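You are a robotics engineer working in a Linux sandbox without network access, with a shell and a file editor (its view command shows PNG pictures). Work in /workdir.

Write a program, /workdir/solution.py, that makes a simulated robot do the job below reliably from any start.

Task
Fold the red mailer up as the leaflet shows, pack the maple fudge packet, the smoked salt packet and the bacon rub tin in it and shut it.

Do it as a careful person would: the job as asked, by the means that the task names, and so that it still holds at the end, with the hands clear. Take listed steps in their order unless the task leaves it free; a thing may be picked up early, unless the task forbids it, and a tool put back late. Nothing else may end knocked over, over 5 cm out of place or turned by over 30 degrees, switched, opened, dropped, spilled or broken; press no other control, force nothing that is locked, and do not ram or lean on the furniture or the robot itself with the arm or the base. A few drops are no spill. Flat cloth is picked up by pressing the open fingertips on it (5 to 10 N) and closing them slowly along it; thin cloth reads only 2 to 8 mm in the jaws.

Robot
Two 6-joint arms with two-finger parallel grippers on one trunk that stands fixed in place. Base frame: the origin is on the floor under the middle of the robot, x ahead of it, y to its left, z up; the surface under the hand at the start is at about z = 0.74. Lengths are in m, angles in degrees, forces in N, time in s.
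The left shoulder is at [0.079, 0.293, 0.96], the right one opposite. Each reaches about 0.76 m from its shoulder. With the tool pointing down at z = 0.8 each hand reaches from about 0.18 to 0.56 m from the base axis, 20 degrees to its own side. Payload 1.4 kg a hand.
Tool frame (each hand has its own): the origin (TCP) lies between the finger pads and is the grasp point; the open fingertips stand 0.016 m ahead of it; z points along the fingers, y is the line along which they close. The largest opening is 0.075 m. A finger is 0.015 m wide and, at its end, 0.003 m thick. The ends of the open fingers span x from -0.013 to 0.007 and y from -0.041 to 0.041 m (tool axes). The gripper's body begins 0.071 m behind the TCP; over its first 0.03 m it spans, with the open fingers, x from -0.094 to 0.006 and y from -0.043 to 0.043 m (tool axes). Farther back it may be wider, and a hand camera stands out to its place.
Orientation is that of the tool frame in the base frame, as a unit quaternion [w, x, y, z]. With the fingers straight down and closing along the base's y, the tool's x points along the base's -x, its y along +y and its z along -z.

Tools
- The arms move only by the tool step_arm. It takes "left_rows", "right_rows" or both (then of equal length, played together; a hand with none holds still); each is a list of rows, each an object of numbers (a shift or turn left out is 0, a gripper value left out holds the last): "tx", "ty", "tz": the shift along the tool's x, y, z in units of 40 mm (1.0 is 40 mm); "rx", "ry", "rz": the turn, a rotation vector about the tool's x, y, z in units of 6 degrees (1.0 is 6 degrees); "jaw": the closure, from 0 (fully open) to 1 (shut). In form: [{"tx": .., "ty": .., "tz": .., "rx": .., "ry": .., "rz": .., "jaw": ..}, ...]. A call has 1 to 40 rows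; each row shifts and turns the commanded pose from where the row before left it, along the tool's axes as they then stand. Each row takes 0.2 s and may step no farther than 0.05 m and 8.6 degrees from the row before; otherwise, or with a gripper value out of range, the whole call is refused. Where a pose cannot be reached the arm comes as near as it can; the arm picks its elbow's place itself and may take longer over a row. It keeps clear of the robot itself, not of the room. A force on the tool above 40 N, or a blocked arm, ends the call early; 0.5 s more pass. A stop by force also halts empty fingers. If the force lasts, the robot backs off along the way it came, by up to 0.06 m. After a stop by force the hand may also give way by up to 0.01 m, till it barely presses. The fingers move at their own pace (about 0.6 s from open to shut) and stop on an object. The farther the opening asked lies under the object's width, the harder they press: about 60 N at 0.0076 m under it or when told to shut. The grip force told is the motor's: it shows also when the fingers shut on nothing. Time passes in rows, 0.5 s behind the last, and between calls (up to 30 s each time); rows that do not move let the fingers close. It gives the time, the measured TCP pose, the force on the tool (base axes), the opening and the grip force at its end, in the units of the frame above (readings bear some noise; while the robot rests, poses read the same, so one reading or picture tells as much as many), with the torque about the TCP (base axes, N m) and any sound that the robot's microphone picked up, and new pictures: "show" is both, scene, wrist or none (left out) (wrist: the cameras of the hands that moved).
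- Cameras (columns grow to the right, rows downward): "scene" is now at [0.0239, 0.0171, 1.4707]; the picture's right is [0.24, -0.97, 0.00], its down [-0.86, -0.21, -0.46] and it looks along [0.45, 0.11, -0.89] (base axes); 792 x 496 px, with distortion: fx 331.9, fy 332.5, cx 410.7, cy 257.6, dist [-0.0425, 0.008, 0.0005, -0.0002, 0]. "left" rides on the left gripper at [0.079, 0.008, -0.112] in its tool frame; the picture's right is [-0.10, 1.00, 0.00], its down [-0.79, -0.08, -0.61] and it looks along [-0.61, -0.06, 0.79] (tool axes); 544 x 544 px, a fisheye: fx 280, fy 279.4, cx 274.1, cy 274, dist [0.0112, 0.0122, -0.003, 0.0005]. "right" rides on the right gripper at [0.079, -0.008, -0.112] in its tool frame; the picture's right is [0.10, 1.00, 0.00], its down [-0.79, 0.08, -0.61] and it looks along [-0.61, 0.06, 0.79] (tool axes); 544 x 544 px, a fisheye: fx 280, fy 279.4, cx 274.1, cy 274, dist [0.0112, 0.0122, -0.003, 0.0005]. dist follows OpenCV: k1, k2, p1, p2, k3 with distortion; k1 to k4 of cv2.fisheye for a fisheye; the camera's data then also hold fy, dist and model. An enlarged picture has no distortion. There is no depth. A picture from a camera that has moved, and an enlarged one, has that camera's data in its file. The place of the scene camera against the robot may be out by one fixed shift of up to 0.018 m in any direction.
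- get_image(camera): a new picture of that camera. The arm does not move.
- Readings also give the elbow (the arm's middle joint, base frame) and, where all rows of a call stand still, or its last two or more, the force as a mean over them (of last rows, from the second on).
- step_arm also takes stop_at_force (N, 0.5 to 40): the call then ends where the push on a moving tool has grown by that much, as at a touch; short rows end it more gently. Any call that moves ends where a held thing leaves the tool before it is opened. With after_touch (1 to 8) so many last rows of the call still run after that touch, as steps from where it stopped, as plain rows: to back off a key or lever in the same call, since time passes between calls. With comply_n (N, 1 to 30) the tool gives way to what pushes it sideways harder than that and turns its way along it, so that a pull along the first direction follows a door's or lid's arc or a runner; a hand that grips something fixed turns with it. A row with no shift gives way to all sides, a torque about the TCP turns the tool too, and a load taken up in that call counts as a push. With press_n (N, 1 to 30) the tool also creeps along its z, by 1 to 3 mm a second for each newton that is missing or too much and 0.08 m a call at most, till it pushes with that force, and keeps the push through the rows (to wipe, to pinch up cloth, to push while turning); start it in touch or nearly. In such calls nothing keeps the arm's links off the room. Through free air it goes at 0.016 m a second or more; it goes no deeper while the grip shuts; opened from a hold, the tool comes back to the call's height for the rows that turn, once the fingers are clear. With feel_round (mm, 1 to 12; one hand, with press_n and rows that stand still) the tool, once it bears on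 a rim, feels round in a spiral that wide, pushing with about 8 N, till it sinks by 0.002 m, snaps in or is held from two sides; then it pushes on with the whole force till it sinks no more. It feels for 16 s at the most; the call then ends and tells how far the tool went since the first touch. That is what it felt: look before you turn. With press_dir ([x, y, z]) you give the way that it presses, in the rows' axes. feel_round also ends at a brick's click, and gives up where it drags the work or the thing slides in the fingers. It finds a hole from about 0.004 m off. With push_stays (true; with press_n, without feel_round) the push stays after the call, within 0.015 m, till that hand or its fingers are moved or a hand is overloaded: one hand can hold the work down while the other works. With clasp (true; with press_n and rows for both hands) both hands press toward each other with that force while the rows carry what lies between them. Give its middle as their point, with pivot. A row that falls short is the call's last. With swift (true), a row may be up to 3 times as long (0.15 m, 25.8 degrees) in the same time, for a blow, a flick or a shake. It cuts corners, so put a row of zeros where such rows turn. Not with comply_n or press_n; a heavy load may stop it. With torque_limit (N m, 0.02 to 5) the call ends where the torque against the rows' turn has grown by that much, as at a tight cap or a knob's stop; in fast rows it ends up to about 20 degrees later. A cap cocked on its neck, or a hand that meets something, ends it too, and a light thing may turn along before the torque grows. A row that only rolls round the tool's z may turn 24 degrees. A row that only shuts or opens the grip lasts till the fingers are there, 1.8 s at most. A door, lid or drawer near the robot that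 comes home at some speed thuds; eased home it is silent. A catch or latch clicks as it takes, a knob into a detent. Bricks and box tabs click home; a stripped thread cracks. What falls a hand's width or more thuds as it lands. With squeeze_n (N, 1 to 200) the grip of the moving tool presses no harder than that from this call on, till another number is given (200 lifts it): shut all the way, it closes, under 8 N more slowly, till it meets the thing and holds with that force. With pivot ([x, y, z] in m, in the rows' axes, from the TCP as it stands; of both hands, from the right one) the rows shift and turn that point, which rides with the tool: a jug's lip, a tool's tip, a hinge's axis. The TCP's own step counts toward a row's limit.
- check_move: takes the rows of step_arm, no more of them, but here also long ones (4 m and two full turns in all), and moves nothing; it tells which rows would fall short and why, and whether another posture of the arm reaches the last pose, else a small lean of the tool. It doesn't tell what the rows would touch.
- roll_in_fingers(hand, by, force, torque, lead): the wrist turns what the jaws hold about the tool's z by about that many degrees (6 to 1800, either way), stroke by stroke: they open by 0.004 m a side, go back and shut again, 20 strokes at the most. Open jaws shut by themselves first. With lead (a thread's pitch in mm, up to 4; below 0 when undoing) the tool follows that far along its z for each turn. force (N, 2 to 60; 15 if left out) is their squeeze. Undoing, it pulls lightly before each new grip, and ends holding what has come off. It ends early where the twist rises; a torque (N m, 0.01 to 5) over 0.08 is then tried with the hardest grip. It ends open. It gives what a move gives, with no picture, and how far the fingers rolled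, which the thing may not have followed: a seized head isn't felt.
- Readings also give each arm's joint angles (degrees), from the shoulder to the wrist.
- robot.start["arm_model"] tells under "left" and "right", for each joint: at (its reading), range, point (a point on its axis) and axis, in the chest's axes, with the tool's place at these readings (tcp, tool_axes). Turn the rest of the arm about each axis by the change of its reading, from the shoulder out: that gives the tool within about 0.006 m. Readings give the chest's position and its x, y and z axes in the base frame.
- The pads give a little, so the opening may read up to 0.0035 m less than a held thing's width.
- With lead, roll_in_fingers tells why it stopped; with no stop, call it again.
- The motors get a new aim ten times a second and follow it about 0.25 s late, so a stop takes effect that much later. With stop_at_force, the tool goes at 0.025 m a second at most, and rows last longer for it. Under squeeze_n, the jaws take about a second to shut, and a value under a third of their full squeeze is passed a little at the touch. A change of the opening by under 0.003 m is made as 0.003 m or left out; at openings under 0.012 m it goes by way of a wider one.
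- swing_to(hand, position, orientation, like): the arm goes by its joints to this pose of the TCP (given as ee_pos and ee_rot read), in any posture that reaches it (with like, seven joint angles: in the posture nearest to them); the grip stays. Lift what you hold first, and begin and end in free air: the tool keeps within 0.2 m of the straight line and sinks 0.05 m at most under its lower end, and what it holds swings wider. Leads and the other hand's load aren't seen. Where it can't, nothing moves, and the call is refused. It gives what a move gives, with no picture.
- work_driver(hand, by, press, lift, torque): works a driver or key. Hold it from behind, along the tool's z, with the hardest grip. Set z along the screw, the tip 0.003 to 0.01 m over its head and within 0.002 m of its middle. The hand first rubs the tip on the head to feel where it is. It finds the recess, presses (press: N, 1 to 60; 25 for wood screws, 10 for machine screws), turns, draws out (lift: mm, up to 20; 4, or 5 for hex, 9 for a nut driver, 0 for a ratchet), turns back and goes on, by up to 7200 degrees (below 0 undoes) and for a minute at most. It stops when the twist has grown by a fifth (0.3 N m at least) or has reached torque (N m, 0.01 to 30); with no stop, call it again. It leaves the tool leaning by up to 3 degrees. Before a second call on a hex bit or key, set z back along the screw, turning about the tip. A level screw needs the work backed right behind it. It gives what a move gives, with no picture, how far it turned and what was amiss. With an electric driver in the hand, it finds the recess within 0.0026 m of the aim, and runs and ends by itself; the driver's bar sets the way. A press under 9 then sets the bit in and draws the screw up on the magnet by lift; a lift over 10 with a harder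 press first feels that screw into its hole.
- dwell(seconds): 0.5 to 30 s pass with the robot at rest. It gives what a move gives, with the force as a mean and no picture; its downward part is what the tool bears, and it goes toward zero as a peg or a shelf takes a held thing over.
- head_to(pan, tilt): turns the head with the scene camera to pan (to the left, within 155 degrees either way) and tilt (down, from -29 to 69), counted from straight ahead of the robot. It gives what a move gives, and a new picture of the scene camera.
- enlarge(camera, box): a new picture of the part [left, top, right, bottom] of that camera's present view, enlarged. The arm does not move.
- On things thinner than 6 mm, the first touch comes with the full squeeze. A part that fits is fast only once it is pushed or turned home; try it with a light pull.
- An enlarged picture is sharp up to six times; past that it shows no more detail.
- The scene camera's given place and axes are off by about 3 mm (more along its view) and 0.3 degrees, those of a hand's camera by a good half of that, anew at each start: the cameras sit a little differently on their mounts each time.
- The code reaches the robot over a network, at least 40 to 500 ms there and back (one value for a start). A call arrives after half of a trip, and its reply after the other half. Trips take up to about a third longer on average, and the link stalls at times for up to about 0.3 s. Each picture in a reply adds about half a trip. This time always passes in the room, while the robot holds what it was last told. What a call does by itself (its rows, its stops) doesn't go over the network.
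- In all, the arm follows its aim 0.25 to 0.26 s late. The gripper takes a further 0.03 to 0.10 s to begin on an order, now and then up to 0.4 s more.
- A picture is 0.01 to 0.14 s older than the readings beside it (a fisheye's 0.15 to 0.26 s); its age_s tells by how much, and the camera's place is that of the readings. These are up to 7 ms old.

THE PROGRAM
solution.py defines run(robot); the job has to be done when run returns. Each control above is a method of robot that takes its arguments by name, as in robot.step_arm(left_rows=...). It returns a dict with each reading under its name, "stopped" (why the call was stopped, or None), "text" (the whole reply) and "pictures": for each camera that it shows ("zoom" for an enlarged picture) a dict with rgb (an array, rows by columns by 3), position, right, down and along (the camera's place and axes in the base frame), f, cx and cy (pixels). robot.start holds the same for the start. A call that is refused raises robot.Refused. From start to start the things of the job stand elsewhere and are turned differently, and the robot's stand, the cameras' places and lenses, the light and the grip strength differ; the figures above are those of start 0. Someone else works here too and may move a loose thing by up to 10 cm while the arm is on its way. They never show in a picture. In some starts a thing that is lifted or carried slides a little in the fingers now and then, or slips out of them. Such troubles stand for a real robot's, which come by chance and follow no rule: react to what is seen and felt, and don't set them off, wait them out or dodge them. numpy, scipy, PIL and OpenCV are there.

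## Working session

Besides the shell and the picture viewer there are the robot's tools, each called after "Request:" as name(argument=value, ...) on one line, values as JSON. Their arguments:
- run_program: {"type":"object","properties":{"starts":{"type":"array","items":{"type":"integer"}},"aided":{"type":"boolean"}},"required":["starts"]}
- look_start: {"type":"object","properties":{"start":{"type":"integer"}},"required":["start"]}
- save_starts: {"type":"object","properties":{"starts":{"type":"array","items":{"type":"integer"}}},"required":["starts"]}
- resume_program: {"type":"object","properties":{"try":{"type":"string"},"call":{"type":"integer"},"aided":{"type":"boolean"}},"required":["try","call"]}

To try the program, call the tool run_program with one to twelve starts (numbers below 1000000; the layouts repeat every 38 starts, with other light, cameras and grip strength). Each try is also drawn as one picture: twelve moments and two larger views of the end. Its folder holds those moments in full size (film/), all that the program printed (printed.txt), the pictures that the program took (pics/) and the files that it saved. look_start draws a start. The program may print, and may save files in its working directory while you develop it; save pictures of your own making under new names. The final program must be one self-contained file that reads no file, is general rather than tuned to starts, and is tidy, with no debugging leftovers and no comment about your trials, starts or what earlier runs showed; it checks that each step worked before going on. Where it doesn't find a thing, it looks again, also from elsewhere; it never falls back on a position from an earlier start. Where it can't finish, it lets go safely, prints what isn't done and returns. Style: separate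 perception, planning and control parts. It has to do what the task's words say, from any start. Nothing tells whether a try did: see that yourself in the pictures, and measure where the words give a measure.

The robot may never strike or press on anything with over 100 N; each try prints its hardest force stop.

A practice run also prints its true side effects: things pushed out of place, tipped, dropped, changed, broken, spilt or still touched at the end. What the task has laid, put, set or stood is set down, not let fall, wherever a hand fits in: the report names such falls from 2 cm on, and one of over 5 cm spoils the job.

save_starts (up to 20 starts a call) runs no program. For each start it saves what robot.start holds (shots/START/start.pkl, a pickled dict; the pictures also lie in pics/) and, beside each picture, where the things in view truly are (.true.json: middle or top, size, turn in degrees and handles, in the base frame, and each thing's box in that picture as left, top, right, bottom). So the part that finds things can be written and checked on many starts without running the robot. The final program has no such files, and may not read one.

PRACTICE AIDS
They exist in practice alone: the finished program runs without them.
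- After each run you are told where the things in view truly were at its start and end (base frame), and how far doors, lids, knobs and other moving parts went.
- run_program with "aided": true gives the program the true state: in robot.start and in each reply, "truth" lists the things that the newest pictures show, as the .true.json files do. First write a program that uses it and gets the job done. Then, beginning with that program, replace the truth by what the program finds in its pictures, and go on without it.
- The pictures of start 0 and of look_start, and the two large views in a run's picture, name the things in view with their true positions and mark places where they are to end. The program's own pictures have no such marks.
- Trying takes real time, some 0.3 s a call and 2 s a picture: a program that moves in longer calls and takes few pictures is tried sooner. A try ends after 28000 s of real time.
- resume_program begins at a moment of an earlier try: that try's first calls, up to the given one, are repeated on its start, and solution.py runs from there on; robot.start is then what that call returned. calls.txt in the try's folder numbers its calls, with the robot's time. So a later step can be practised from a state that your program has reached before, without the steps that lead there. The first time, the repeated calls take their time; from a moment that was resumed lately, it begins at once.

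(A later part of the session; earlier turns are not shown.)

Request:
run_program(starts=[760,761,762,764,767,769,771,777,780,783,793,794], aided=false)

```text
start 760: the program ran to its end; ended at 1148 s after 464 calls; force stops 0; side effects: none; picture: runs/077_start760/film.png
truly, at the start (base frame, m): red mailer middle [0.306, -0.05, 0.741], turned -80.0 degrees; maple fudge packet middle [0.357, 0.304, 0.749], turned 168.0 degrees; red mailer inside top [0.31, -0.049, 0.743], turned -80.0 degrees; smoked salt packet middle [0.566, 0.141, 0.749], turned 49.0 degrees; bacon rub tin middle [0.506, -0.276, 0.749], turned 109.0 degrees; red mailer right outer wall middle [0.329, -0.178, 0.741], turned to -0.0 degrees (shut 90.0, open 0.0); red mailer front wall middle [0.219, -0.066, 0.741], turned to -0.0 degrees (shut 90.0, open 0.0); red mailer back wall middle [0.393, -0.034, 0.741], turned to -0.0 degrees (shut 90.0, open 0.0); red mailer right front ear middle [0.242, -0.184, 0.741], turned to -0.0 degrees (shut 90.0, open 0.0); red mailer right back ear middle [0.412, -0.153, 0.741], turned to 0.0 degrees (shut 90.0, open 0.0); red mailer right wall top middle [0.335, -0.212, 0.741], turned to 0.0 degrees (shut 90.0, open 0.0); red mailer right inner wall middle [0.341, -0.246, 0.741], turned to 0.0 degrees (shut 90.0, open 0.0); red mailer left outer wall middle [0.283, 0.078, 0.741], turned to -0.0 degrees (shut 90.0, open 0.0); red mailer left wall top middle [0.276, 0.112, 0.741], turned to 0.0 degrees (shut 90.0, open 0.0); red mailer left inner wall middle [0.27, 0.146, 0.741], turned to 0.0 degrees (shut 90.0, open 0.0); red mailer lid middle [0.477, -0.019, 0.741], turned to -0.0 degrees (shut 90.0, open 0.0)
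truly, at the end (base frame, m): red mailer middle [0.389, -0.013, 0.741], turned -93.0 degrees; maple fudge packet middle [0.392, 0.039, 0.752], turned 175.0 degrees; red mailer inside top [0.393, -0.013, 0.743], turned -93.0 degrees; smoked salt packet middle [0.394, -0.01, 0.752], turned -3.0 degrees; bacon rub tin middle [0.377, -0.064, 0.752], turned 140.0 degrees; copper coil middle [0.329, 0.569, 0.757], turned -90.0 degrees; coil rest middle [0.329, 0.569, 0.747], turned -90.0 degrees; large drip ring middle [0.329, -0.674, 0.746], turned -90.0 degrees; coil carrier middle [0.514, 0.569, 0.752], turned -78.0 degrees; red mailer right wall top middle [0.384, -0.108, 0.805], turned to 87.3 degrees (shut 90.0, open 0.0); red mailer left wall top middle [0.394, 0.082, 0.805], turned to 89.4 degrees (shut 90.0, open 0.0); red mailer left front ear middle [0.363, 0.083, 0.772], turned to 90.0 degrees (shut 90.0, open 0.0); red mailer right front ear middle [0.352, -0.107, 0.772], turned to 89.5 degrees (shut 90.0, open 0.0); red mailer right outer wall middle [0.384, -0.112, 0.773], turned to 89.6 degrees (shut 90.0, open 0.0); red mailer left outer wall middle [0.395, 0.085, 0.773], turned to 89.6 degrees (shut 90.0, open 0.0); red mailer right lid wing middle [0.383, -0.098, 0.785], turned to 95.4 degrees (shut 90.0, open 0.0)
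truly, parts that move: red mailer right outer wall turns from 90 (shut) to 0 (open) degrees: -0 at the start, -0 to 90.4 on the way, 89.6 at the end; red mailer front wall turns from 90 (shut) to 0 (open) degrees: -0 at the start, -0 to 145.1 on the way, 89.4 at the end; red mailer back wall turns from 90 (shut) to 0 (open) degrees: -0 at the start, -1.3 to 150.7 on the way, 91 at the end; red mailer right front ear turns from 90 (shut) to 0 (open) degrees: -0 at the start, -19.9 to 162 on the way, 89.5 at the end; red mailer right back ear turns from 90 (shut) to 0 (open) degrees: 0 at the start, -37.6 to 168.4 on the way, 89.5 at the end; red mailer right wall top turns from 90 (shut) to 0 (open) degrees: 0 at the start, -0.1 to 97.6 on the way, 87.3 at the end; red mailer right inner wall turns from 90 (shut) to 0 (open) degrees: 0 at the start, -0.1 to 110.8 on the way, 91.9 at the end; red mailer left outer wall turns from 90 (shut) to 0 (open) degrees: -0 at the start, -0.1 to 90.4 on the way, 89.6 at the end
While trying to fold the right side: the left hand fell short
The mailer is folded, packed and shut.

start 761: the program ran to its end; ended at 953 s after 410 calls; force stops 0; side effects: none; picture: runs/077_start761/film.png
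truly, at the start (base frame, m): red mailer middle [0.36, 0.038, 0.741], turned -75.0 degrees; maple fudge packet middle [0.561, 0.239, 0.749], turned -19.0 degrees; red mailer inside top [0.364, 0.039, 0.743], turned -75.0 degrees; smoked salt packet middle [0.3, 0.344, 0.749], turned -52.0 degrees; bacon rub tin middle [0.504, -0.29, 0.749], turned -123.0 degrees; red mailer left wall top middle [0.318, 0.197, 0.741], turned to 0.0 degrees (shut 90.0, open 0.0); red mailer right front ear middle [0.307, -0.1, 0.741], turned to -0.0 degrees (shut 90.0, open 0.0); red mailer left inner wall middle [0.309, 0.23, 0.741], turned to 0.0 degrees (shut 90.0, open 0.0); red mailer left outer wall middle [0.327, 0.164, 0.741], turned to -0.0 degrees (shut 90.0, open 0.0); red mailer right outer wall middle [0.394, -0.088, 0.741], turned to -0.0 degrees (shut 90.0, open 0.0); red mailer left back ear middle [0.413, 0.176, 0.741], turned to 0.0 degrees (shut 90.0, open 0.0); red mailer right wall top middle [0.403, -0.121, 0.741], turned to 0.0 degrees (shut 90.0, open 0.0); red mailer front wall middle [0.276, 0.015, 0.741], turned to 0.0 degrees (shut 90.0, open 0.0); red mailer right inner wall middle [0.411, -0.155, 0.741], turned to 0.0 degrees (shut 90.0, open 0.0); red mailer left front ear middle [0.246, 0.132, 0.741], turned to -0.0 degrees (shut 90.0, open 0.0); red mailer right back ear middle [0.475, -0.056, 0.741], turned to 0.0 degrees (shut 90.0, open 0.0)
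truly, at the end (base frame, m): red mailer middle [0.384, 0.012, 0.741], turned -88.0 degrees; maple fudge packet middle [0.381, 0.066, 0.752], turned -1.0 degrees; red mailer inside top [0.388, 0.012, 0.743], turned -88.0 degrees; smoked salt packet middle [0.382, 0.016, 0.752], turned 2.0 degrees; bacon rub tin middle [0.371, -0.038, 0.752], turned -92.0 degrees; copper coil middle [0.329, 0.619, 0.757], turned -90.0 degrees; coil rest middle [0.329, 0.619, 0.747], turned -90.0 degrees; large drip ring middle [0.329, -0.624, 0.746], turned -90.0 degrees; red mailer left wall top middle [0.381, 0.107, 0.804], turned to 90.8 degrees (shut 90.0, open 0.0); red mailer right wall top middle [0.388, -0.084, 0.805], turned to 87.6 degrees (shut 90.0, open 0.0); red mailer left outer wall middle [0.381, 0.11, 0.773], turned to 89.6 degrees (shut 90.0, open 0.0); red mailer right front ear middle [0.356, -0.085, 0.772], turned to 89.5 degrees (shut 90.0, open 0.0); red mailer left inner wall middle [0.381, 0.103, 0.773], turned to 88.5 degrees (shut 90.0, open 0.0); red mailer right outer wall middle [0.388, -0.087, 0.773], turned to 89.6 degrees (shut 90.0, open 0.0); red mailer left lid wing middle [0.382, 0.095, 0.779], turned to 100.0 degrees (shut 90.0, open 0.0); red mailer right inner wall middle [0.387, -0.08, 0.774], turned to 91.7 degrees (shut 90.0, open 0.0)
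truly, parts that move: red mailer left wall top turns from 90 (shut) to 0 (open) degrees: 0 at the start, -0.6 to 98.3 on the way, 90.8 at the end; red mailer right front ear turns from 90 (shut) to 0 (open) degrees: -0 at the start, -17 to 165.8 on the way, 89.5 at the end; red mailer left inner wall turns from 90 (shut) to 0 (open) degrees: 0 at the start, 0 to 106.5 on the way, 88.5 at the end; red mailer left outer wall turns from 90 (shut) to 0 (open) degrees: -0 at the start, -0 to 90.4 on the way, 89.6 at the end; red mailer right outer wall turns from 90 (shut) to 0 (open) degrees: -0 at the start, -0 to 90.1 on the way, 89.6 at the end; red mailer left back ear turns from 90 (shut) to 0 (open) degrees: 0 at the start, -30.5 to 166.9 on the way, 89.5 at the end; red mailer right wall top turns from 90 (shut) to 0 (open) degrees: 0 at the start, -0.1 to 90.4 on the way, 87.6 at the end; red mailer front wall turns from 90 (shut) to 0 (open) degrees: 0 at the start, 0 to 144 on the way, 89.4 at the end
While trying to pack the smoked salt packet: something went out of the fingers
The mailer is folded, packed and shut.

start 762: the program ran to its end; ended at 972 s after 431 calls; force stops 0; side effects: none; picture: runs/077_start762/film.png
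truly, at the start (base frame, m): red mailer middle [0.304, -0.14, 0.741], turned -10.0 degrees; maple fudge packet middle [0.493, 0.182, 0.749], turned 163.0 degrees; red mailer inside top [0.304, -0.136, 0.743], turned -10.0 degrees; smoked salt packet middle [0.289, 0.262, 0.749], turned 85.0 degrees; bacon rub tin middle [0.309, -0.41, 0.749], turned -166.0 degrees; red mailer right front ear middle [0.408, -0.246, 0.741], turned to -0.0 degrees (shut 90.0, open 0.0); red mailer front wall middle [0.289, -0.227, 0.741], turned to 0.0 degrees (shut 90.0, open 0.0); red mailer right outer wall middle [0.432, -0.162, 0.741], turned to -0.0 degrees (shut 90.0, open 0.0); red mailer right wall top middle [0.466, -0.168, 0.741], turned to 0.0 degrees (shut 90.0, open 0.0); red mailer left lid wing middle [0.224, 0.05, 0.741], turned to 0.0 degrees (shut 90.0, open 0.0); red mailer right inner wall middle [0.5, -0.174, 0.741], turned to 0.0 degrees (shut 90.0, open 0.0); red mailer lid middle [0.333, 0.032, 0.741], turned to -0.0 degrees (shut 90.0, open 0.0); red mailer tuck flap middle [0.347, 0.113, 0.741], turned to -0.0 degrees (shut 90.0, open 0.0); red mailer right back ear middle [0.436, -0.075, 0.741], turned to 0.0 degrees (shut 90.0, open 0.0); red mailer back wall middle [0.318, -0.053, 0.741], turned to -0.0 degrees (shut 90.0, open 0.0); red mailer left back ear middle [0.2, -0.035, 0.741], turned to 0.0 degrees (shut 90.0, open 0.0)
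truly, at the end (base frame, m): red mailer middle [0.408, -0.009, 0.741], turned -89.0 degrees; maple fudge packet middle [0.408, 0.047, 0.752], turned 175.0 degrees; red mailer inside top [0.412, -0.009, 0.743], turned -89.0 degrees; smoked salt packet middle [0.405, 0.0, 0.752], turned 0.0 degrees; bacon rub tin middle [0.397, -0.059, 0.752], turned 136.0 degrees; copper coil middle [0.229, 0.569, 0.757], turned -90.0 degrees; coil rest middle [0.229, 0.569, 0.747], turned -90.0 degrees; coil carrier middle [0.414, 0.569, 0.752], turned -78.0 degrees; large drip ring middle [0.229, -0.674, 0.746], turned -90.0 degrees; red mailer right wall top middle [0.41, -0.104, 0.805], turned to 83.8 degrees (shut 90.0, open 0.0); pan support middle [0.409, -0.681, 0.767], turned -90.0 degrees; red mailer left wall top middle [0.406, 0.086, 0.805], turned to 89.8 degrees (shut 90.0, open 0.0); red mailer right front ear middle [0.378, -0.105, 0.772], turned to 89.5 degrees (shut 90.0, open 0.0); red mailer left front ear middle [0.374, 0.085, 0.772], turned to 89.5 degrees (shut 90.0, open 0.0); red mailer right outer wall middle [0.41, -0.107, 0.773], turned to 89.6 degrees (shut 90.0, open 0.0); red mailer left outer wall middle [0.406, 0.09, 0.773], turned to 89.6 degrees (shut 90.0, open 0.0)
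truly, parts that move: red mailer right front ear turns from 90 (shut) to 0 (open) degrees: -0 at the start, -20.2 to 162.4 on the way, 89.5 at the end; red mailer front wall turns from 90 (shut) to 0 (open) degrees: 0 at the start, 0 to 145.3 on the way, 89.4 at the end; red mailer right outer wall turns from 90 (shut) to 0 (open) degrees: -0 at the start, -0 to 90.3 on the way, 89.6 at the end; red mailer right wall top turns from 90 (shut) to 0 (open) degrees: 0 at the start, -0.1 to 85.7 on the way, 83.8 at the end; red mailer left lid wing turns from 90 (shut) to 0 (open) degrees: 0 at the start, 0 to 166.4 on the way, 92.1 at the end; red mailer right inner wall turns from 90 (shut) to 0 (open) degrees: 0 at the start, -0.1 to 110.4 on the way, 95.6 at the end; red mailer lid turns from 90 (shut) to 0 (open) degrees: -0 at the start, -18.6 to 91.5 on the way, 90.9 at the end; red mailer tuck flap turns from 90 (shut) to 0 (open) degrees: -0 at the start, -1.2 to 131 on the way, 88.7 at the end
The mailer is folded, packed and shut.

start 764: the program ran to its end; ended at 1055 s after 434 calls; force stops 0; side effects: none; picture: runs/077_start764/film.png
truly, at the start (base frame, m): red mailer middle [0.46, 0.188, 0.741], turned -158.0 degrees; maple fudge packet middle [0.468, 0.418, 0.749], turned 5.0 degrees; red mailer inside top [0.461, 0.184, 0.743], turned -158.0 degrees; smoked salt packet middle [0.312, 0.341, 0.749], turned -152.0 degrees; bacon rub tin middle [0.336, -0.019, 0.749], turned -12.0 degrees; red mailer right inner wall middle [0.276, 0.112, 0.741], turned to 0.0 degrees (shut 90.0, open 0.0); red mailer right wall top middle [0.307, 0.125, 0.741], turned to 0.0 degrees (shut 90.0, open 0.0); red mailer right back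 ear middle [0.382, 0.062, 0.741], turned to 0.0 degrees (shut 90.0, open 0.0); red mailer right outer wall middle [0.34, 0.138, 0.741], turned to -0.0 degrees (shut 90.0, open 0.0); red mailer front wall middle [0.426, 0.269, 0.741], turned to 0.0 degrees (shut 90.0, open 0.0); red mailer right front ear middle [0.316, 0.222, 0.741], turned to -0.0 degrees (shut 90.0, open 0.0); red mailer right lid wing middle [0.425, -0.016, 0.741], turned to 0.0 degrees (shut 90.0, open 0.0); red mailer left front ear middle [0.537, 0.314, 0.741], turned to -0.0 degrees (shut 90.0, open 0.0); red mailer back wall middle [0.493, 0.106, 0.741], turned to -0.0 degrees (shut 90.0, open 0.0); red mailer lid middle [0.526, 0.026, 0.741], turned to -0.0 degrees (shut 90.0, open 0.0); red mailer left outer wall middle [0.58, 0.237, 0.741], turned to -0.0 degrees (shut 90.0, open 0.0)
truly, at the end (base frame, m): red mailer middle [0.41, 0.008, 0.741], turned -88.0 degrees; maple fudge packet middle [0.406, 0.062, 0.752], turned 1.0 degrees; red mailer inside top [0.414, 0.008, 0.743], turned -88.0 degrees; smoked salt packet middle [0.409, 0.012, 0.752], turned -178.0 degrees; bacon rub tin middle [0.405, -0.043, 0.752], turned -13.0 degrees; large drip ring middle [0.329, -0.574, 0.746], turned -90.0 degrees; copper coil middle [0.329, 0.669, 0.757], turned -90.0 degrees; pan support middle [0.509, -0.581, 0.767], turned -90.0 degrees; coil rest middle [0.329, 0.669, 0.747], turned -90.0 degrees; red mailer left wall top middle [0.407, 0.103, 0.804], turned to 93.0 degrees (shut 90.0, open 0.0); red mailer left front ear middle [0.376, 0.102, 0.772], turned to 89.5 degrees (shut 90.0, open 0.0); red mailer right wall top middle [0.413, -0.087, 0.804], turned to 90.6 degrees (shut 90.0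, open 0.0); red mailer left outer wall middle [0.407, 0.107, 0.773], turned to 89.6 degrees (shut 90.0, open 0.0); red mailer right front ear middle [0.381, -0.088, 0.772], turned to 89.5 degrees (shut 90.0, open 0.0); red mailer left inner wall middle [0.407, 0.099, 0.773], turned to 86.3 degrees (shut 90.0, open 0.0); red mailer left lid wing middle [0.409, 0.091, 0.779], turned to 99.5 degrees (shut 90.0, open 0.0)
truly, parts that move: red mailer right inner wall turns from 90 (shut) to 0 (open) degrees: 0 at the start, -0.1 to 108.5 on the way, 88 at the end; red mailer right wall top turns from 90 (shut) to 0 (open) degrees: 0 at the start, -0.1 to 97.4 on the way, 90.6 at the end; red mailer right back ear turns from 90 (shut) to 0 (open) degrees: 0 at the start, -34.1 to 160.8 on the way, 89.5 at the end; red mailer right outer wall turns from 90 (shut) to 0 (open) degrees: -0 at the start, -0 to 89.9 on the way, 89.6 at the end; red mailer front wall turns from 90 (shut) to 0 (open) degrees: 0 at the start, 0 to 144 on the way, 89.4 at the end; red mailer right front ear turns from 90 (shut) to 0 (open) degrees: -0 at the start, -16.9 to 165.5 on the way, 89.5 at the end; red mailer right lid wing turns from 90 (shut) to 0 (open) degrees: 0 at the start, 0 to 170.8 on the way, 100.5 at the end; red mailer left front ear turns from 90 (shut) to 0 (open) degrees: -0 at the start, -16.9 to 165.2 on the way, 89.5 at the end
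The mailer is folded, packed and shut.

start 767: the program ran to its end; ended at 1095 s after 439 calls; force stops 0; side effects: none; picture: runs/077_start767/film.png
truly, at the start (base frame, m): red mailer middle [0.418, 0.057, 0.741], turned -155.0 degrees; maple fudge packet middle [0.381, 0.289, 0.749], turned 1.0 degrees; red mailer inside top [0.42, 0.053, 0.743], turned -155.0 degrees; smoked salt packet middle [0.568, 0.286, 0.749], turned 110.0 degrees; bacon rub tin middle [0.342, -0.228, 0.749], turned -18.0 degrees; red mailer right inner wall middle [0.237, -0.026, 0.741], turned to -0.0 degrees (shut 90.0, open 0.0); red mailer right wall top middle [0.269, -0.012, 0.741], turned to -0.0 degrees (shut 90.0, open 0.0); red mailer right outer wall middle [0.3, 0.003, 0.741], turned to -0.0 degrees (shut 90.0, open 0.0); red mailer right back ear middle [0.345, -0.072, 0.741], turned to 0.0 degrees (shut 90.0, open 0.0); red mailer right front ear middle [0.273, 0.086, 0.741], turned to -0.0 degrees (shut 90.0, open 0.0); red mailer right lid wing middle [0.391, -0.148, 0.741], turned to 0.0 degrees (shut 90.0, open 0.0); red mailer front wall middle [0.382, 0.137, 0.741], turned to 0.0 degrees (shut 90.0, open 0.0); red mailer back wall middle [0.455, -0.023, 0.741], turned to -0.0 degrees (shut 90.0, open 0.0); red mailer left front ear middle [0.492, 0.186, 0.741], turned to -0.0 degrees (shut 90.0, open 0.0); red mailer lid middle [0.491, -0.102, 0.741], turned to -0.0 degrees (shut 90.0, open 0.0); red mailer tuck flap middle [0.525, -0.177, 0.741], turned to -0.0 degrees (shut 90.0, open 0.0)
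truly, at the end (base frame, m): red mailer middle [0.39, -0.01, 0.741], turned -92.0 degrees; maple fudge packet middle [0.397, 0.048, 0.752], turned -1.0 degrees; red mailer inside top [0.394, -0.01, 0.743], turned -92.0 degrees; smoked salt packet middle [0.389, -0.003, 0.752], turned 179.0 degrees; bacon rub tin middle [0.375, -0.059, 0.752], turned 21.0 degrees; large drip ring middle [0.379, -0.574, 0.746], turned -90.0 degrees; copper coil middle [0.379, 0.669, 0.757], turned -90.0 degrees; red mailer left wall top middle [0.393, 0.085, 0.805], turned to 89.2 degrees (shut 90.0, open 0.0); red mailer right wall top middle [0.386, -0.105, 0.805], turned to 87.4 degrees (shut 90.0, open 0.0); coil rest middle [0.379, 0.669, 0.747], turned -90.0 degrees; red mailer left front ear middle [0.362, 0.086, 0.772], turned to 90.0 degrees (shut 90.0, open 0.0); red mailer right front ear middle [0.354, -0.104, 0.772], turned to 89.5 degrees (shut 90.0, open 0.0); red mailer left outer wall middle [0.393, 0.088, 0.773], turned to 89.6 degrees (shut 90.0, open 0.0); red mailer right outer wall middle [0.386, -0.108, 0.773], turned to 89.6 degrees (shut 90.0, open 0.0); red mailer left inner wall middle [0.393, 0.081, 0.774], turned to 90.1 degrees (shut 90.0, open 0.0); red mailer right inner wall middle [0.386, -0.101, 0.774], turned to 91.9 degrees (shut 90.0, open 0.0)
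truly, parts that move: red mailer right inner wall turns from 90 (shut) to 0 (open) degrees: -0 at the start, -0.1 to 112.4 on the way, 91.9 at the end; red mailer right wall top turns from 90 (shut) to 0 (open) degrees: -0 at the start, -0.1 to 97.7 on the way, 87.4 at the end; red mailer right outer wall turns from 90 (shut) to 0 (open) degrees: -0 at the start, -0 to 90.4 on the way, 89.6 at the end; red mailer right back ear turns from 90 (shut) to 0 (open) degrees: 0 at the start, -37.8 to 155.4 on the way, 89.5 at the end; red mailer right front ear turns from 90 (shut) to 0 (open) degrees: -0 at the start, -15 to 163.1 on the way, 89.5 at the end; red mailer right lid wing turns from 90 (shut) to 0 (open) degrees: 0 at the start, 0 to 167.5 on the way, 97.9 at the end; red mailer front wall turns from 90 (shut) to 0 (open) degrees: 0 at the start, -0.1 to 143.5 on the way, 89.4 at the end; red mailer back wall turns from 90 (shut) to 0 (open) degrees: -0 at the start, -0.9 to 150.8 on the way, 90.9 at the end
While trying to pack the bacon rub tin: something went out of the fingers
The mailer is folded, packed and shut.

start 769: the program ran to its end; ended at 1125 s after 430 calls; force stops 0; side effects: none; picture: runs/077_start769/film.png
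truly, at the start (base frame, m): red mailer middle [0.462, 0.016, 0.741], turned -105.0 degrees; maple fudge packet middle [0.426, 0.316, 0.749], turned -6.0 degrees; red mailer inside top [0.466, 0.015, 0.743], turned -105.0 degrees; smoked salt packet middle [0.605, 0.333, 0.749], turned -91.0 degrees; bacon rub tin middle [0.471, -0.324, 0.749], turned 26.0 degrees; red mailer right front ear middle [0.348, -0.078, 0.741], turned to -0.0 degrees (shut 90.0, open 0.0); red mailer right wall top middle [0.42, -0.144, 0.741], turned to 0.0 degrees (shut 90.0, open 0.0); red mailer right inner wall middle [0.412, -0.177, 0.741], turned to 0.0 degrees (shut 90.0, open 0.0); red mailer right outer wall middle [0.429, -0.11, 0.741], turned to -0.0 degrees (shut 90.0, open 0.0); red mailer front wall middle [0.377, 0.038, 0.741], turned to 0.0 degrees (shut 90.0, open 0.0); red mailer right back ear middle [0.516, -0.122, 0.741], turned to 0.0 degrees (shut 90.0, open 0.0); red mailer left front ear middle [0.408, 0.154, 0.741], turned to -0.0 degrees (shut 90.0, open 0.0); red mailer back wall middle [0.547, -0.006, 0.741], turned to -0.0 degrees (shut 90.0, open 0.0); red mailer left outer wall middle [0.494, 0.142, 0.741], turned to -0.0 degrees (shut 90.0, open 0.0); red mailer left wall top middle [0.503, 0.176, 0.741], turned to 0.0 degrees (shut 90.0, open 0.0); red mailer left inner wall middle [0.512, 0.209, 0.741], turned to 0.0 degrees (shut 90.0, open 0.0)
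truly, at the end (base frame, m): red mailer middle [0.395, -0.004, 0.741], turned -92.0 degrees; maple fudge packet middle [0.399, 0.05, 0.752], turned -4.0 degrees; red mailer inside top [0.399, -0.004, 0.743], turned -92.0 degrees; smoked salt packet middle [0.397, 0.001, 0.752], turned 178.0 degrees; bacon rub tin middle [0.384, -0.054, 0.752], turned 110.0 degrees; large drip ring middle [0.379, -0.574, 0.746], turned -90.0 degrees; copper coil middle [0.379, 0.669, 0.757], turned -90.0 degrees; red mailer right wall top middle [0.391, -0.099, 0.805], turned to 88.1 degrees (shut 90.0, open 0.0); coil rest middle [0.379, 0.669, 0.747], turned -90.0 degrees; red mailer left wall top middle [0.398, 0.091, 0.804], turned to 90.6 degrees (shut 90.0, open 0.0); red mailer right front ear middle [0.36, -0.098, 0.772], turned to 89.5 degrees (shut 90.0, open 0.0); red mailer left front ear middle [0.366, 0.092, 0.772], turned to 89.6 degrees (shut 90.0, open 0.0); red mailer right outer wall middle [0.391, -0.102, 0.773], turned to 89.6 degrees (shut 90.0, open 0.0); red mailer left outer wall middle [0.398, 0.095, 0.773], turned to 89.6 degrees (shut 90.0, open 0.0); red mailer right inner wall middle [0.391, -0.095, 0.774], turned to 91.2 degrees (shut 90.0, open 0.0); red mailer left inner wall middle [0.398, 0.087, 0.773], turned to 88.7 degrees (shut 90.0, open 0.0)
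truly, parts that move: red mailer right front ear turns from 90 (shut) to 0 (open) degrees: -0 at the start, -17.9 to 163.9 on the way, 89.5 at the end; red mailer right wall top turns from 90 (shut) to 0 (open) degrees: 0 at the start, -0.1 to 94.5 on the way, 88.1 at the end; red mailer right inner wall turns from 90 (shut) to 0 (open) degrees: 0 at the start, -0.1 to 109.2 on the way, 91.2 at the end; red mailer right outer wall turns from 90 (shut) to 0 (open) degrees: -0 at the start, -0 to 90 on the way, 89.6 at the end; red mailer front wall turns from 90 (shut) to 0 (open) degrees: 0 at the start, 0 to 144.4 on the way, 89.4 at the end; red mailer right back ear turns from 90 (shut) to 0 (open) degrees: 0 at the start, -32.1 to 159.6 on the way, 89.5 at the end; red mailer left front ear turns from 90 (shut) to 0 (open) degrees: -0 at the start, -17.9 to 163.1 on the way, 89.6 at the end; red mailer back wall turns from 90 (shut) to 0 (open) degrees: -0 at the start, -0.9 to 149.3 on the way, 90.9 at the end
The mailer is folded, packed and shut.

start 771: the program ran to its end; ended at 619 s after 274 calls; force stops 0; side effects: none; picture: runs/077_start771/film.png
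truly, at the start (base frame, m): red mailer middle [0.364, 0.037, 0.741], turned -152.0 degrees; maple fudge packet middle [0.644, 0.078, 0.749], turned 46.0 degrees; red mailer inside top [0.366, 0.034, 0.743], turned -152.0 degrees; smoked salt packet middle [0.545, 0.285, 0.749], turned 71.0 degrees; bacon rub tin middle [0.229, -0.168, 0.749], turned 146.0 degrees; red mailer right outer wall middle [0.249, -0.023, 0.741], turned to -0.0 degrees (shut 90.0, open 0.0); red mailer right back ear middle [0.299, -0.095, 0.741], turned to 0.0 degrees (shut 90.0, open 0.0); red mailer right wall top middle [0.218, -0.04, 0.741], turned to 0.0 degrees (shut 90.0, open 0.0); red mailer right inner wall middle [0.188, -0.056, 0.741], turned to 0.0 degrees (shut 90.0, open 0.0); red mailer front wall middle [0.323, 0.115, 0.741], turned to 0.0 degrees (shut 90.0, open 0.0); red mailer right front ear middle [0.217, 0.058, 0.741], turned to -0.0 degrees (shut 90.0, open 0.0); red mailer right lid wing middle [0.348, -0.169, 0.741], turned to 0.0 degrees (shut 90.0, open 0.0); red mailer back wall middle [0.405, -0.04, 0.741], turned to -0.0 degrees (shut 90.0, open 0.0); red mailer left front ear middle [0.429, 0.17, 0.741], turned to -0.0 degrees (shut 90.0, open 0.0); red mailer lid middle [0.446, -0.117, 0.741], turned to -0.0 degrees (shut 90.0, open 0.0); red mailer left outer wall middle [0.479, 0.098, 0.741], turned to -0.0 degrees (shut 90.0, open 0.0)
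truly, at the end (base frame, m): red mailer middle [0.382, 0.009, 0.741], turned -89.0 degrees; maple fudge packet middle [0.638, 0.167, 0.749], turned 45.0 degrees; red mailer inside top [0.386, 0.009, 0.743], turned -89.0 degrees; smoked salt packet middle [0.557, 0.328, 0.749], turned 92.0 degrees; bacon rub tin middle [0.358, -0.345, 0.749], turned 110.0 degrees; red mailer left inner wall middle [0.38, 0.208, 0.742], turned to 0.4 degrees (shut 90.0, open 0.0); pan support middle [0.055, -0.523, 0.767], turned -135.0 degrees; red mailer right inner wall middle [0.385, -0.19, 0.742], turned to 0.1 degrees (shut 90.0, open 0.0); red mailer left wall top middle [0.38, 0.174, 0.742], turned to -0.4 degrees (shut 90.0, open 0.0); red mailer left lid wing middle [0.461, 0.12, 0.857], turned to 0.4 degrees (shut 90.0, open 0.0); red mailer right wall top middle [0.384, -0.156, 0.742], turned to 0.1 degrees (shut 90.0, open 0.0); red mailer left front ear middle [0.343, 0.108, 0.776], turned to 79.6 degrees (shut 90.0, open 0.0); red mailer right front ear middle [0.321, -0.112, 0.771], turned to -0.8 degrees (shut 90.0, open 0.0); red mailer left outer wall middle [0.381, 0.139, 0.742], turned to 0.2 degrees (shut 90.0, open 0.0); red mailer right lid wing middle [0.46, -0.1, 0.858], turned to 8.6 degrees (shut 90.0, open 0.0); red mailer left back ear middle [0.42, 0.105, 0.777], turned to 88.6 degrees (shut 90.0, open 0.0)
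truly, parts that move: red mailer right outer wall turns from 90 (shut) to 0 (open) degrees: -0 at the start, -0 to 1.1 on the way, 0 at the end; red mailer right back ear turns from 90 (shut) to 0 (open) degrees: 0 at the start, -27.6 to 1.2 on the way, -0.2 at the end; red mailer right wall top turns from 90 (shut) to 0 (open) degrees: 0 at the start, -0.1 to 0.1 on the way, 0.1 at the end; red mailer right inner wall turns from 90 (shut) to 0 (open) degrees: 0 at the start, 0 to 0.1 on the way, 0.1 at the end; red mailer front wall turns from 90 (shut) to 0 (open) degrees: 0 at the start, 0 to 143.1 on the way, 78 at the end; red mailer right front ear turns from 90 (shut) to 0 (open) degrees: -0 at the start, -14 to -0 on the way, -0.8 at the end; red mailer right lid wing turns from 90 (shut) to 0 (open) degrees: 0 at the start, 0 to 26.8 on the way, 8.6 at the end; red mailer back wall turns from 90 (shut) to 0 (open) degrees: -0 at the start, -0.1 to 147.7 on the way, 76.6 at the end
While trying to turn the right back ear in: stopped in row 17 (right hand): the arm was blocked; the commanded pose is now the measured one
Stopped: could not turn the right back ear in. Not done: turn the right ears in; roll the right side over; roll the left side over; pack the packets and the tin; turn the lid's wings in; bend the tuck flap; shut the lid.

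start 777: the program ran to its end; ended at 994 s after 420 calls; force stops 0; side effects: none; picture: runs/077_start777/film.png
truly, at the start (base frame, m): red mailer middle [0.456, 0.002, 0.741], turned -93.0 degrees; maple fudge packet middle [0.568, 0.217, 0.749], turned 133.0 degrees; red mailer inside top [0.46, 0.002, 0.743], turned -93.0 degrees; smoked salt packet middle [0.449, 0.338, 0.749], turned -59.0 degrees; bacon rub tin middle [0.681, -0.279, 0.749], turned 152.0 degrees; red mailer right front ear middle [0.364, -0.114, 0.741], turned to -0.0 degrees (shut 90.0, open 0.0); red mailer left front ear middle [0.375, 0.126, 0.741], turned to -0.0 degrees (shut 90.0, open 0.0); red mailer front wall middle [0.369, 0.006, 0.741], turned to 0.0 degrees (shut 90.0, open 0.0); red mailer right outer wall middle [0.45, -0.128, 0.741], turned to -0.0 degrees (shut 90.0, open 0.0); red mailer right wall top middle [0.449, -0.163, 0.741], turned to 0.0 degrees (shut 90.0, open 0.0); red mailer right inner wall middle [0.447, -0.197, 0.741], turned to 0.0 degrees (shut 90.0, open 0.0); red mailer left outer wall middle [0.462, 0.132, 0.741], turned to -0.0 degrees (shut 90.0, open 0.0); red mailer left wall top middle [0.464, 0.167, 0.741], turned to 0.0 degrees (shut 90.0, open 0.0); red mailer left inner wall middle [0.466, 0.201, 0.741], turned to 0.0 degrees (shut 90.0, open 0.0); red mailer right back ear middle [0.537, -0.122, 0.741], turned to 0.0 degrees (shut 90.0, open 0.0); red mailer left back ear middle [0.548, 0.118, 0.741], turned to 0.0 degrees (shut 90.0, open 0.0)
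truly, at the end (base frame, m): red mailer middle [0.406, -0.022, 0.741], turned -93.0 degrees; maple fudge packet middle [0.412, 0.033, 0.752], turned 175.0 degrees; red mailer inside top [0.41, -0.022, 0.743], turned -93.0 degrees; smoked salt packet middle [0.409, -0.016, 0.752], turned -4.0 degrees; bacon rub tin middle [0.4, -0.073, 0.752], turned 41.0 degrees; copper coil middle [0.379, 0.619, 0.757], turned -90.0 degrees; coil rest middle [0.379, 0.619, 0.747], turned -90.0 degrees; large drip ring middle [0.379, -0.624, 0.746], turned -90.0 degrees; red mailer right wall top middle [0.401, -0.117, 0.805], turned to 88.8 degrees (shut 90.0, open 0.0); red mailer right front ear middle [0.369, -0.115, 0.772], turned to 89.5 degrees (shut 90.0, open 0.0); red mailer right outer wall middle [0.401, -0.12, 0.773], turned to 89.6 degrees (shut 90.0, open 0.0); red mailer right inner wall middle [0.401, -0.113, 0.774], turned to 90.6 degrees (shut 90.0, open 0.0); red mailer right lid wing middle [0.403, -0.105, 0.779], turned to 98.0 degrees (shut 90.0, open 0.0); red mailer left wall top middle [0.411, 0.073, 0.805], turned to 89.5 degrees (shut 90.0, open 0.0); red mailer left front ear middle [0.379, 0.075, 0.772], turned to 89.5 degrees (shut 90.0, open 0.0); red mailer left outer wall middle [0.411, 0.077, 0.773], turned to 89.6 degrees (shut 90.0, open 0.0)
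truly, parts that move: red mailer right front ear turns from 90 (shut) to 0 (open) degrees: -0 at the start, -18.3 to 157.8 on the way, 89.5 at the end; red mailer left front ear turns from 90 (shut) to 0 (open) degrees: -0 at the start, -18.3 to 165.3 on the way, 89.5 at the end; red mailer front wall turns from 90 (shut) to 0 (open) degrees: 0 at the start, 0 to 144.6 on the way, 89.4 at the end; red mailer right outer wall turns from 90 (shut) to 0 (open) degrees: -0 at the start, -0 to 89.9 on the way, 89.6 at the end; red mailer right wall top turns from 90 (shut) to 0 (open) degrees: 0 at the start, -0.1 to 97.5 on the way, 88.8 at the end; red mailer right inner wall turns from 90 (shut) to 0 (open) degrees: 0 at the start, 0 to 108.3 on the way, 90.6 at the end; red mailer left outer wall turns from 90 (shut) to 0 (open) degrees: -0 at the start, -0.2 to 90.4 on the way, 89.6 at the end; red mailer left wall top turns from 90 (shut) to 0 (open) degrees: 0 at the start, -0.6 to 96.1 on the way, 89.5 at the end
The mailer is folded, packed and shut.

start 780: the program ran to its end; ended at 1092 s after 470 calls; force stops 1, the hardest at 40 N; side effects: none; picture: runs/077_start780/film.png
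truly, at the start (base frame, m): red mailer middle [0.453, -0.147, 0.741], turned -96.0 degrees; maple fudge packet middle [0.394, 0.273, 0.749], turned 131.0 degrees; red mailer inside top [0.457, -0.147, 0.743], turned -96.0 degrees; smoked salt packet middle [0.532, 0.248, 0.749], turned -171.0 degrees; bacon rub tin middle [0.683, -0.411, 0.749], turned -57.0 degrees; red mailer front wall middle [0.366, -0.139, 0.741], turned to 0.0 degrees (shut 90.0, open 0.0); red mailer right front ear middle [0.355, -0.258, 0.741], turned to -0.0 degrees (shut 90.0, open 0.0); red mailer right outer wall middle [0.44, -0.276, 0.741], turned to -0.0 degrees (shut 90.0, open 0.0); red mailer left front ear middle [0.378, -0.019, 0.741], turned to -0.0 degrees (shut 90.0, open 0.0); red mailer right wall top middle [0.437, -0.311, 0.741], turned to 0.0 degrees (shut 90.0, open 0.0); red mailer left inner wall middle [0.472, 0.051, 0.741], turned to 0.0 degrees (shut 90.0, open 0.0); red mailer left wall top middle [0.469, 0.017, 0.741], turned to 0.0 degrees (shut 90.0, open 0.0); red mailer right inner wall middle [0.434, -0.345, 0.741], turned to 0.0 degrees (shut 90.0, open 0.0); red mailer left outer wall middle [0.465, -0.018, 0.741], turned to -0.0 degrees (shut 90.0, open 0.0); red mailer right back ear middle [0.528, -0.275, 0.741], turned to 0.0 degrees (shut 90.0, open 0.0); red mailer back wall middle [0.541, -0.156, 0.741], turned to -0.0 degrees (shut 90.0, open 0.0)
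truly, at the end (base frame, m): red mailer middle [0.403, 0.007, 0.741], turned -89.0 degrees; maple fudge packet middle [0.406, 0.062, 0.752], turned -180.0 degrees; red mailer inside top [0.407, 0.008, 0.743], turned -89.0 degrees; smoked salt packet middle [0.399, 0.013, 0.752], turned -180.0 degrees; bacon rub tin middle [0.391, -0.042, 0.752], turned -138.0 degrees; copper coil middle [0.429, 0.569, 0.757], turned -90.0 degrees; coil rest middle [0.429, 0.569, 0.747], turned -90.0 degrees; red mailer right wall top middle [0.405, -0.088, 0.805], turned to 84.7 degrees (shut 90.0, open 0.0); red mailer right front ear middle [0.373, -0.088, 0.772], turned to 89.5 degrees (shut 90.0, open 0.0); red mailer left wall top middle [0.401, 0.103, 0.805], turned to 90.1 degrees (shut 90.0, open 0.0); red mailer right outer wall middle [0.405, -0.091, 0.773], turned to 89.6 degrees (shut 90.0, open 0.0); red mailer left front ear middle [0.369, 0.102, 0.772], turned to 89.5 degrees (shut 90.0, open 0.0); red mailer right inner wall middle [0.405, -0.084, 0.774], turned to 94.6 degrees (shut 90.0, open 0.0); red mailer left outer wall middle [0.401, 0.106, 0.773], turned to 89.6 degrees (shut 90.0, open 0.0); red mailer right lid wing middle [0.406, -0.076, 0.779], turned to 97.7 degrees (shut 90.0, open 0.0); large drip ring middle [0.429, -0.674, 0.746], turned -90.0 degrees
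truly, parts that move: red mailer front wall turns from 90 (shut) to 0 (open) degrees: 0 at the start, 0 to 143.2 on the way, 89.4 at the end; red mailer right front ear turns from 90 (shut) to 0 (open) degrees: -0 at the start, -14.2 to 164.6 on the way, 89.5 at the end; red mailer right outer wall turns from 90 (shut) to 0 (open) degrees: -0 at the start, -0 to 90.4 on the way, 89.6 at the end; red mailer left front ear turns from 90 (shut) to 0 (open) degrees: -0 at the start, -14.2 to 157.3 on the way, 89.5 at the end; red mailer right wall top turns from 90 (shut) to 0 (open) degrees: 0 at the start, 0 to 89.2 on the way, 84.7 at the end; red mailer left inner wall turns from 90 (shut) to 0 (open) degrees: 0 at the start, 0 to 107.1 on the way, 89.3 at the end; red mailer left wall top turns from 90 (shut) to 0 (open) degrees: 0 at the start, -0.5 to 94.5 on the way, 90.1 at the end; red mailer right inner wall turns from 90 (shut) to 0 (open) degrees: 0 at the start, -0.1 to 110.4 on the way, 94.6 at the end
While trying to pack the maple fudge packet: something went out of the fingers
The mailer is folded, packed and shut.

start 783: the program ran to its end; ended at 1066 s after 490 calls; force stops 0; side effects: none; picture: runs/077_start783/film.png
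truly, at the start (base frame, m): red mailer middle [0.473, 0.149, 0.741], turned 107.0 degrees; maple fudge packet middle [0.324, 0.314, 0.749], turned 89.0 degrees; red mailer inside top [0.469, 0.148, 0.743], turned 107.0 degrees; smoked salt packet middle [0.539, 0.372, 0.749], turned -14.0 degrees; bacon rub tin middle [0.477, -0.146, 0.749], turned -41.0 degrees; red mailer right back ear middle [0.355, 0.24, 0.741], turned to 0.0 degrees (shut 90.0, open 0.0); red mailer right wall top middle [0.426, 0.307, 0.741], turned to 0.0 degrees (shut 90.0, open 0.0); red mailer left lid wing middle [0.337, -0.006, 0.741], turned to 0.0 degrees (shut 90.0, open 0.0); red mailer right inner wall middle [0.416, 0.34, 0.741], turned to 0.0 degrees (shut 90.0, open 0.0); red mailer right outer wall middle [0.436, 0.274, 0.741], turned to -0.0 degrees (shut 90.0, open 0.0); red mailer tuck flap middle [0.226, 0.076, 0.741], turned to -0.0 degrees (shut 90.0, open 0.0); red mailer lid middle [0.306, 0.099, 0.741], turned to -0.0 degrees (shut 90.0, open 0.0); red mailer right lid wing middle [0.274, 0.205, 0.741], turned to 0.0 degrees (shut 90.0, open 0.0); red mailer left back ear middle [0.424, 0.01, 0.741], turned to 0.0 degrees (shut 90.0, open 0.0); red mailer right front ear middle [0.521, 0.289, 0.741], turned to -0.0 degrees (shut 90.0, open 0.0); red mailer back wall middle [0.388, 0.124, 0.741], turned to -0.0 degrees (shut 90.0, open 0.0)
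truly, at the end (base frame, m): red mailer middle [0.382, -0.01, 0.741], turned -91.0 degrees; maple fudge packet middle [0.389, 0.048, 0.752], turned 177.0 degrees; red mailer inside top [0.386, -0.01, 0.743], turned -91.0 degrees; smoked salt packet middle [0.385, 0.001, 0.752], turned 2.0 degrees; bacon rub tin middle [0.369, -0.058, 0.752], turned 14.0 degrees; large drip ring middle [0.329, -0.524, 0.746], turned -90.0 degrees; pan support middle [0.509, -0.531, 0.767], turned -90.0 degrees; red mailer right wall top middle [0.381, -0.105, 0.805], turned to 86.6 degrees (shut 90.0, open 0.0); red mailer right front ear middle [0.349, -0.104, 0.772], turned to 89.5 degrees (shut 90.0, open 0.0); red mailer right outer wall middle [0.381, -0.108, 0.773], turned to 89.6 degrees (shut 90.0, open 0.0); chrome bezel middle [0.369, -0.674, 0.744], turned -90.0 degrees; red mailer left wall top middle [0.384, 0.086, 0.804], turned to 90.6 degrees (shut 90.0, open 0.0); red mailer right inner wall middle [0.381, -0.101, 0.774], turned to 92.8 degrees (shut 90.0, open 0.0); red mailer right lid wing middle [0.383, -0.093, 0.779], turned to 99.2 degrees (shut 90.0, open 0.0); red mailer left front ear middle [0.352, 0.086, 0.772], turned to 89.5 degrees (shut 90.0, open 0.0); red mailer left outer wall middle [0.384, 0.089, 0.773], turned to 89.6 degrees (shut 90.0, open 0.0)
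truly, parts that move: red mailer right back ear turns from 90 (shut) to 0 (open) degrees: 0 at the start, -33 to 162.4 on the way, 89.5 at the end; red mailer right wall top turns from 90 (shut) to 0 (open) degrees: 0 at the start, -0.1 to 93.3 on the way, 86.6 at the end; red mailer left lid wing turns from 90 (shut) to 0 (open) degrees: 0 at the start, 0 to 162.2 on the way, 94.3 at the end; red mailer right inner wall turns from 90 (shut) to 0 (open) degrees: 0 at the start, -0.1 to 108.9 on the way, 92.8 at the end; red mailer right outer wall turns from 90 (shut) to 0 (open) degrees: -0 at the start, -0 to 90.4 on the way, 89.6 at the end; red mailer tuck flap turns from 90 (shut) to 0 (open) degrees: -0 at the start, -0 to 115.5 on the way, 88.1 at the end; red mailer lid turns from 90 (shut) to 0 (open) degrees: -0 at the start, -15.2 to 91.5 on the way, 91.5 at the end; red mailer right lid wing turns from 90 (shut) to 0 (open) degrees: 0 at the start, 0 to 170.5 on the way, 99.2 at the end
While trying to fold the left side: the wall is not rolled round the ears
While trying to fold the left side: the card does not give way as it should
While trying to turn the left lid wing in: the card does not give way as it should
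While trying to turn the left lid wing in: the card does not give way as it should
The mailer is folded, packed and shut.

start 793: the program ran to its end; ended at 563 s after 259 calls; force stops 0; side effects: none; picture: runs/077_start793/film.png
truly, at the start (base frame, m): red mailer middle [0.29, 0.03, 0.741], turned -28.0 degrees; maple fudge packet middle [0.298, 0.35, 0.749], turned -15.0 degrees; red mailer inside top [0.292, 0.033, 0.743], turned -28.0 degrees; smoked salt packet middle [0.442, 0.374, 0.749], turned 152.0 degrees; bacon rub tin middle [0.234, -0.137, 0.749], turned -131.0 degrees; red mailer front wall middle [0.249, -0.048, 0.741], turned to 0.0 degrees (shut 90.0, open 0.0); red mailer back wall middle [0.332, 0.107, 0.741], turned to -0.0 degrees (shut 90.0, open 0.0); red mailer left lid wing middle [0.276, 0.236, 0.741], turned to 0.0 degrees (shut 90.0, open 0.0); red mailer left outer wall middle [0.176, 0.091, 0.741], turned to -0.0 degrees (shut 90.0, open 0.0); red mailer left front ear middle [0.144, 0.01, 0.741], turned to -0.0 degrees (shut 90.0, open 0.0); red mailer right outer wall middle [0.405, -0.032, 0.741], turned to -0.0 degrees (shut 90.0, open 0.0); red mailer right front ear middle [0.355, -0.103, 0.741], turned to -0.0 degrees (shut 90.0, open 0.0); red mailer lid middle [0.373, 0.184, 0.741], turned to -0.0 degrees (shut 90.0, open 0.0); red mailer left wall top middle [0.145, 0.108, 0.741], turned to -0.0 degrees (shut 90.0, open 0.0); red mailer left back ear middle [0.225, 0.163, 0.741], turned to 0.0 degrees (shut 90.0, open 0.0); red mailer tuck flap middle [0.412, 0.256, 0.741], turned to -0.0 degrees (shut 90.0, open 0.0)
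truly, at the end (base frame, m): red mailer middle [0.34, -0.01, 0.795], turned -96.0 degrees; maple fudge packet middle [0.281, 0.361, 0.749], turned -22.0 degrees; red mailer inside top [0.342, -0.011, 0.792], turned -96.0 degrees; smoked salt packet middle [0.442, 0.374, 0.749], turned 152.0 degrees; bacon rub tin middle [0.433, -0.354, 0.749], turned -75.0 degrees; large drip ring middle [0.229, -0.524, 0.746], turned -90.0 degrees; pan support middle [0.409, -0.531, 0.767], turned -90.0 degrees; red mailer left inner wall middle [0.362, 0.188, 0.796], turned to 0.6 degrees (shut 90.0, open 0.0); red mailer right wall top middle [0.37, -0.157, 0.81], turned to 46.6 degrees (shut 90.0, open 0.0); red mailer left wall top middle [0.357, 0.154, 0.796], turned to 0.8 degrees (shut 90.0, open 0.0); red mailer right outer wall middle [0.348, -0.133, 0.802], turned to 44.7 degrees (shut 90.0, open 0.0); red mailer right front ear middle [0.35, -0.108, 0.84], turned to 88.2 degrees (shut 90.0, open 0.0); red mailer right inner wall middle [0.387, -0.13, 0.815], turned to 65.8 degrees (shut 90.0, open 0.0); red mailer left outer wall middle [0.353, 0.119, 0.795], turned to 0.8 degrees (shut 90.0, open 0.0); red mailer left front ear middle [0.369, 0.081, 0.84], turned to 92.0 degrees (shut 90.0, open 0.0); chrome bezel middle [0.269, -0.674, 0.744], turned -90.0 degrees
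truly, parts that move: red mailer front wall turns from 90 (shut) to 0 (open) degrees: 0 at the start, 0 to 145.3 on the way, 81.8 at the end; red mailer back wall turns from 90 (shut) to 0 (open) degrees: -0 at the start, -0.3 to 147.4 on the way, 81.2 at the end; red mailer left lid wing turns from 90 (shut) to 0 (open) degrees: 0 at the start, 0 to 0.5 on the way, 0.4 at the end; red mailer left outer wall turns from 90 (shut) to 0 (open) degrees: -0 at the start, -0.6 to 3.6 on the way, 0.8 at the end; red mailer left front ear turns from 90 (shut) to 0 (open) degrees: -0 at the start, -54.7 to 161 on the way, 92 at the end; red mailer right outer wall turns from 90 (shut) to 0 (open) degrees: -0 at the start, -0 to 90 on the way, 44.7 at the end; red mailer right front ear turns from 90 (shut) to 0 (open) degrees: -0 at the start, -20.4 to 165.7 on the way, 88.2 at the end; red mailer lid turns from 90 (shut) to 0 (open) degrees: -0 at the start, -18.1 to 15.9 on the way, -4.7 at the end
While trying to fold the right side: the mailer is not to be seen
While trying to fold the right side: the mailer is not to be seen
While trying to fold the right side: the mailer is not to be seen
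While trying to fold the right side: the mailer is not to be seen
While trying to fold the right side: the mailer is not to be seen
While trying to fold the right side: the mailer is not to be seen
While trying to fold the right side: the mailer is not to be seen
Stopped: could not fold the right side. Not done: roll the right side over; roll the left side over; pack the packets and the tin; turn the lid's wings in; bend the tuck flap; shut the lid.

start 794: the program ran to its end; ended at 996 s after 409 calls; force stops 0; side effects: none; picture: runs/077_start794/film.png
truly, at the start (base frame, m): red mailer middle [0.429, -0.013, 0.741], turned -76.0 degrees; maple fudge packet middle [0.623, 0.214, 0.749], turned -144.0 degrees; red mailer inside top [0.433, -0.012, 0.743], turned -76.0 degrees; smoked salt packet middle [0.537, 0.332, 0.749], turned 117.0 degrees; bacon rub tin middle [0.362, -0.271, 0.749], turned -15.0 degrees; red mailer right front ear middle [0.375, -0.151, 0.741], turned to -0.0 degrees (shut 90.0, open 0.0); red mailer left front ear middle [0.315, 0.082, 0.741], turned to -0.0 degrees (shut 90.0, open 0.0); red mailer front wall middle [0.344, -0.035, 0.741], turned to 0.0 degrees (shut 90.0, open 0.0); red mailer left wall top middle [0.388, 0.147, 0.741], turned to 0.0 degrees (shut 90.0, open 0.0); red mailer left inner wall middle [0.379, 0.18, 0.741], turned to 0.0 degrees (shut 90.0, open 0.0); red mailer left outer wall middle [0.396, 0.113, 0.741], turned to -0.0 degrees (shut 90.0, open 0.0); red mailer right outer wall middle [0.461, -0.139, 0.741], turned to -0.0 degrees (shut 90.0, open 0.0); red mailer right wall top middle [0.47, -0.172, 0.741], turned to 0.0 degrees (shut 90.0, open 0.0); red mailer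 left back ear middle [0.483, 0.125, 0.741], turned to 0.0 degrees (shut 90.0, open 0.0); red mailer right inner wall middle [0.479, -0.206, 0.741], turned to 0.0 degrees (shut 90.0, open 0.0); red mailer right back ear middle [0.543, -0.107, 0.741], turned to 0.0 degrees (shut 90.0, open 0.0)
truly, at the end (base frame, m): red mailer middle [0.393, 0.003, 0.741], turned -91.0 degrees; maple fudge packet middle [0.394, 0.06, 0.752], turned 175.0 degrees; red mailer inside top [0.397, 0.003, 0.743], turned -91.0 degrees; smoked salt packet middle [0.391, 0.012, 0.752], turned 179.0 degrees; bacon rub tin middle [0.384, -0.046, 0.752], turned 14.0 degrees; copper coil middle [0.329, 0.619, 0.757], turned -90.0 degrees; coil rest middle [0.329, 0.619, 0.747], turned -90.0 degrees; large drip ring middle [0.329, -0.624, 0.746], turned -90.0 degrees; red mailer left wall top middle [0.395, 0.099, 0.805], turned to 88.3 degrees (shut 90.0, open 0.0); red mailer right wall top middle [0.391, -0.092, 0.805], turned to 87.6 degrees (shut 90.0, open 0.0); red mailer left front ear middle [0.363, 0.099, 0.772], turned to 89.6 degrees (shut 90.0, open 0.0); red mailer left outer wall middle [0.395, 0.102, 0.773], turned to 89.6 degrees (shut 90.0, open 0.0); red mailer right front ear middle [0.359, -0.091, 0.772], turned to 89.5 degrees (shut 90.0, open 0.0); red mailer right outer wall middle [0.391, -0.095, 0.773], turned to 89.6 degrees (shut 90.0, open 0.0); red mailer left inner wall middle [0.395, 0.095, 0.774], turned to 91.0 degrees (shut 90.0, open 0.0); pan support middle [0.509, -0.631, 0.767], turned -90.0 degrees
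truly, parts that move: red mailer right front ear turns from 90 (shut) to 0 (open) degrees: -0 at the start, -17 to 165.8 on the way, 89.5 at the end; red mailer left front ear turns from 90 (shut) to 0 (open) degrees: -0 at the start, -17 to 158.5 on the way, 89.6 at the end; red mailer front wall turns from 90 (shut) to 0 (open) degrees: 0 at the start, 0 to 144 on the way, 89.4 at the end; red mailer left wall top turns from 90 (shut) to 0 (open) degrees: 0 at the start, -0.5 to 95.1 on the way, 88.3 at the end; red mailer left inner wall turns from 90 (shut) to 0 (open) degrees: 0 at the start, 0 to 109.7 on the way, 91 at the end; red mailer left outer wall turns from 90 (shut) to 0 (open) degrees: -0 at the start, -0.2 to 90.4 on the way, 89.6 at the end; red mailer right outer wall turns from 90 (shut) to 0 (open) degrees: -0 at the start, -0 to 90 on the way, 89.6 at the end; red mailer right wall top turns from 90 (shut) to 0 (open) degrees: 0 at the start, 0 to 93.8 on the way, 87.6 at the end
The mailer is folded, packed and shut.
```

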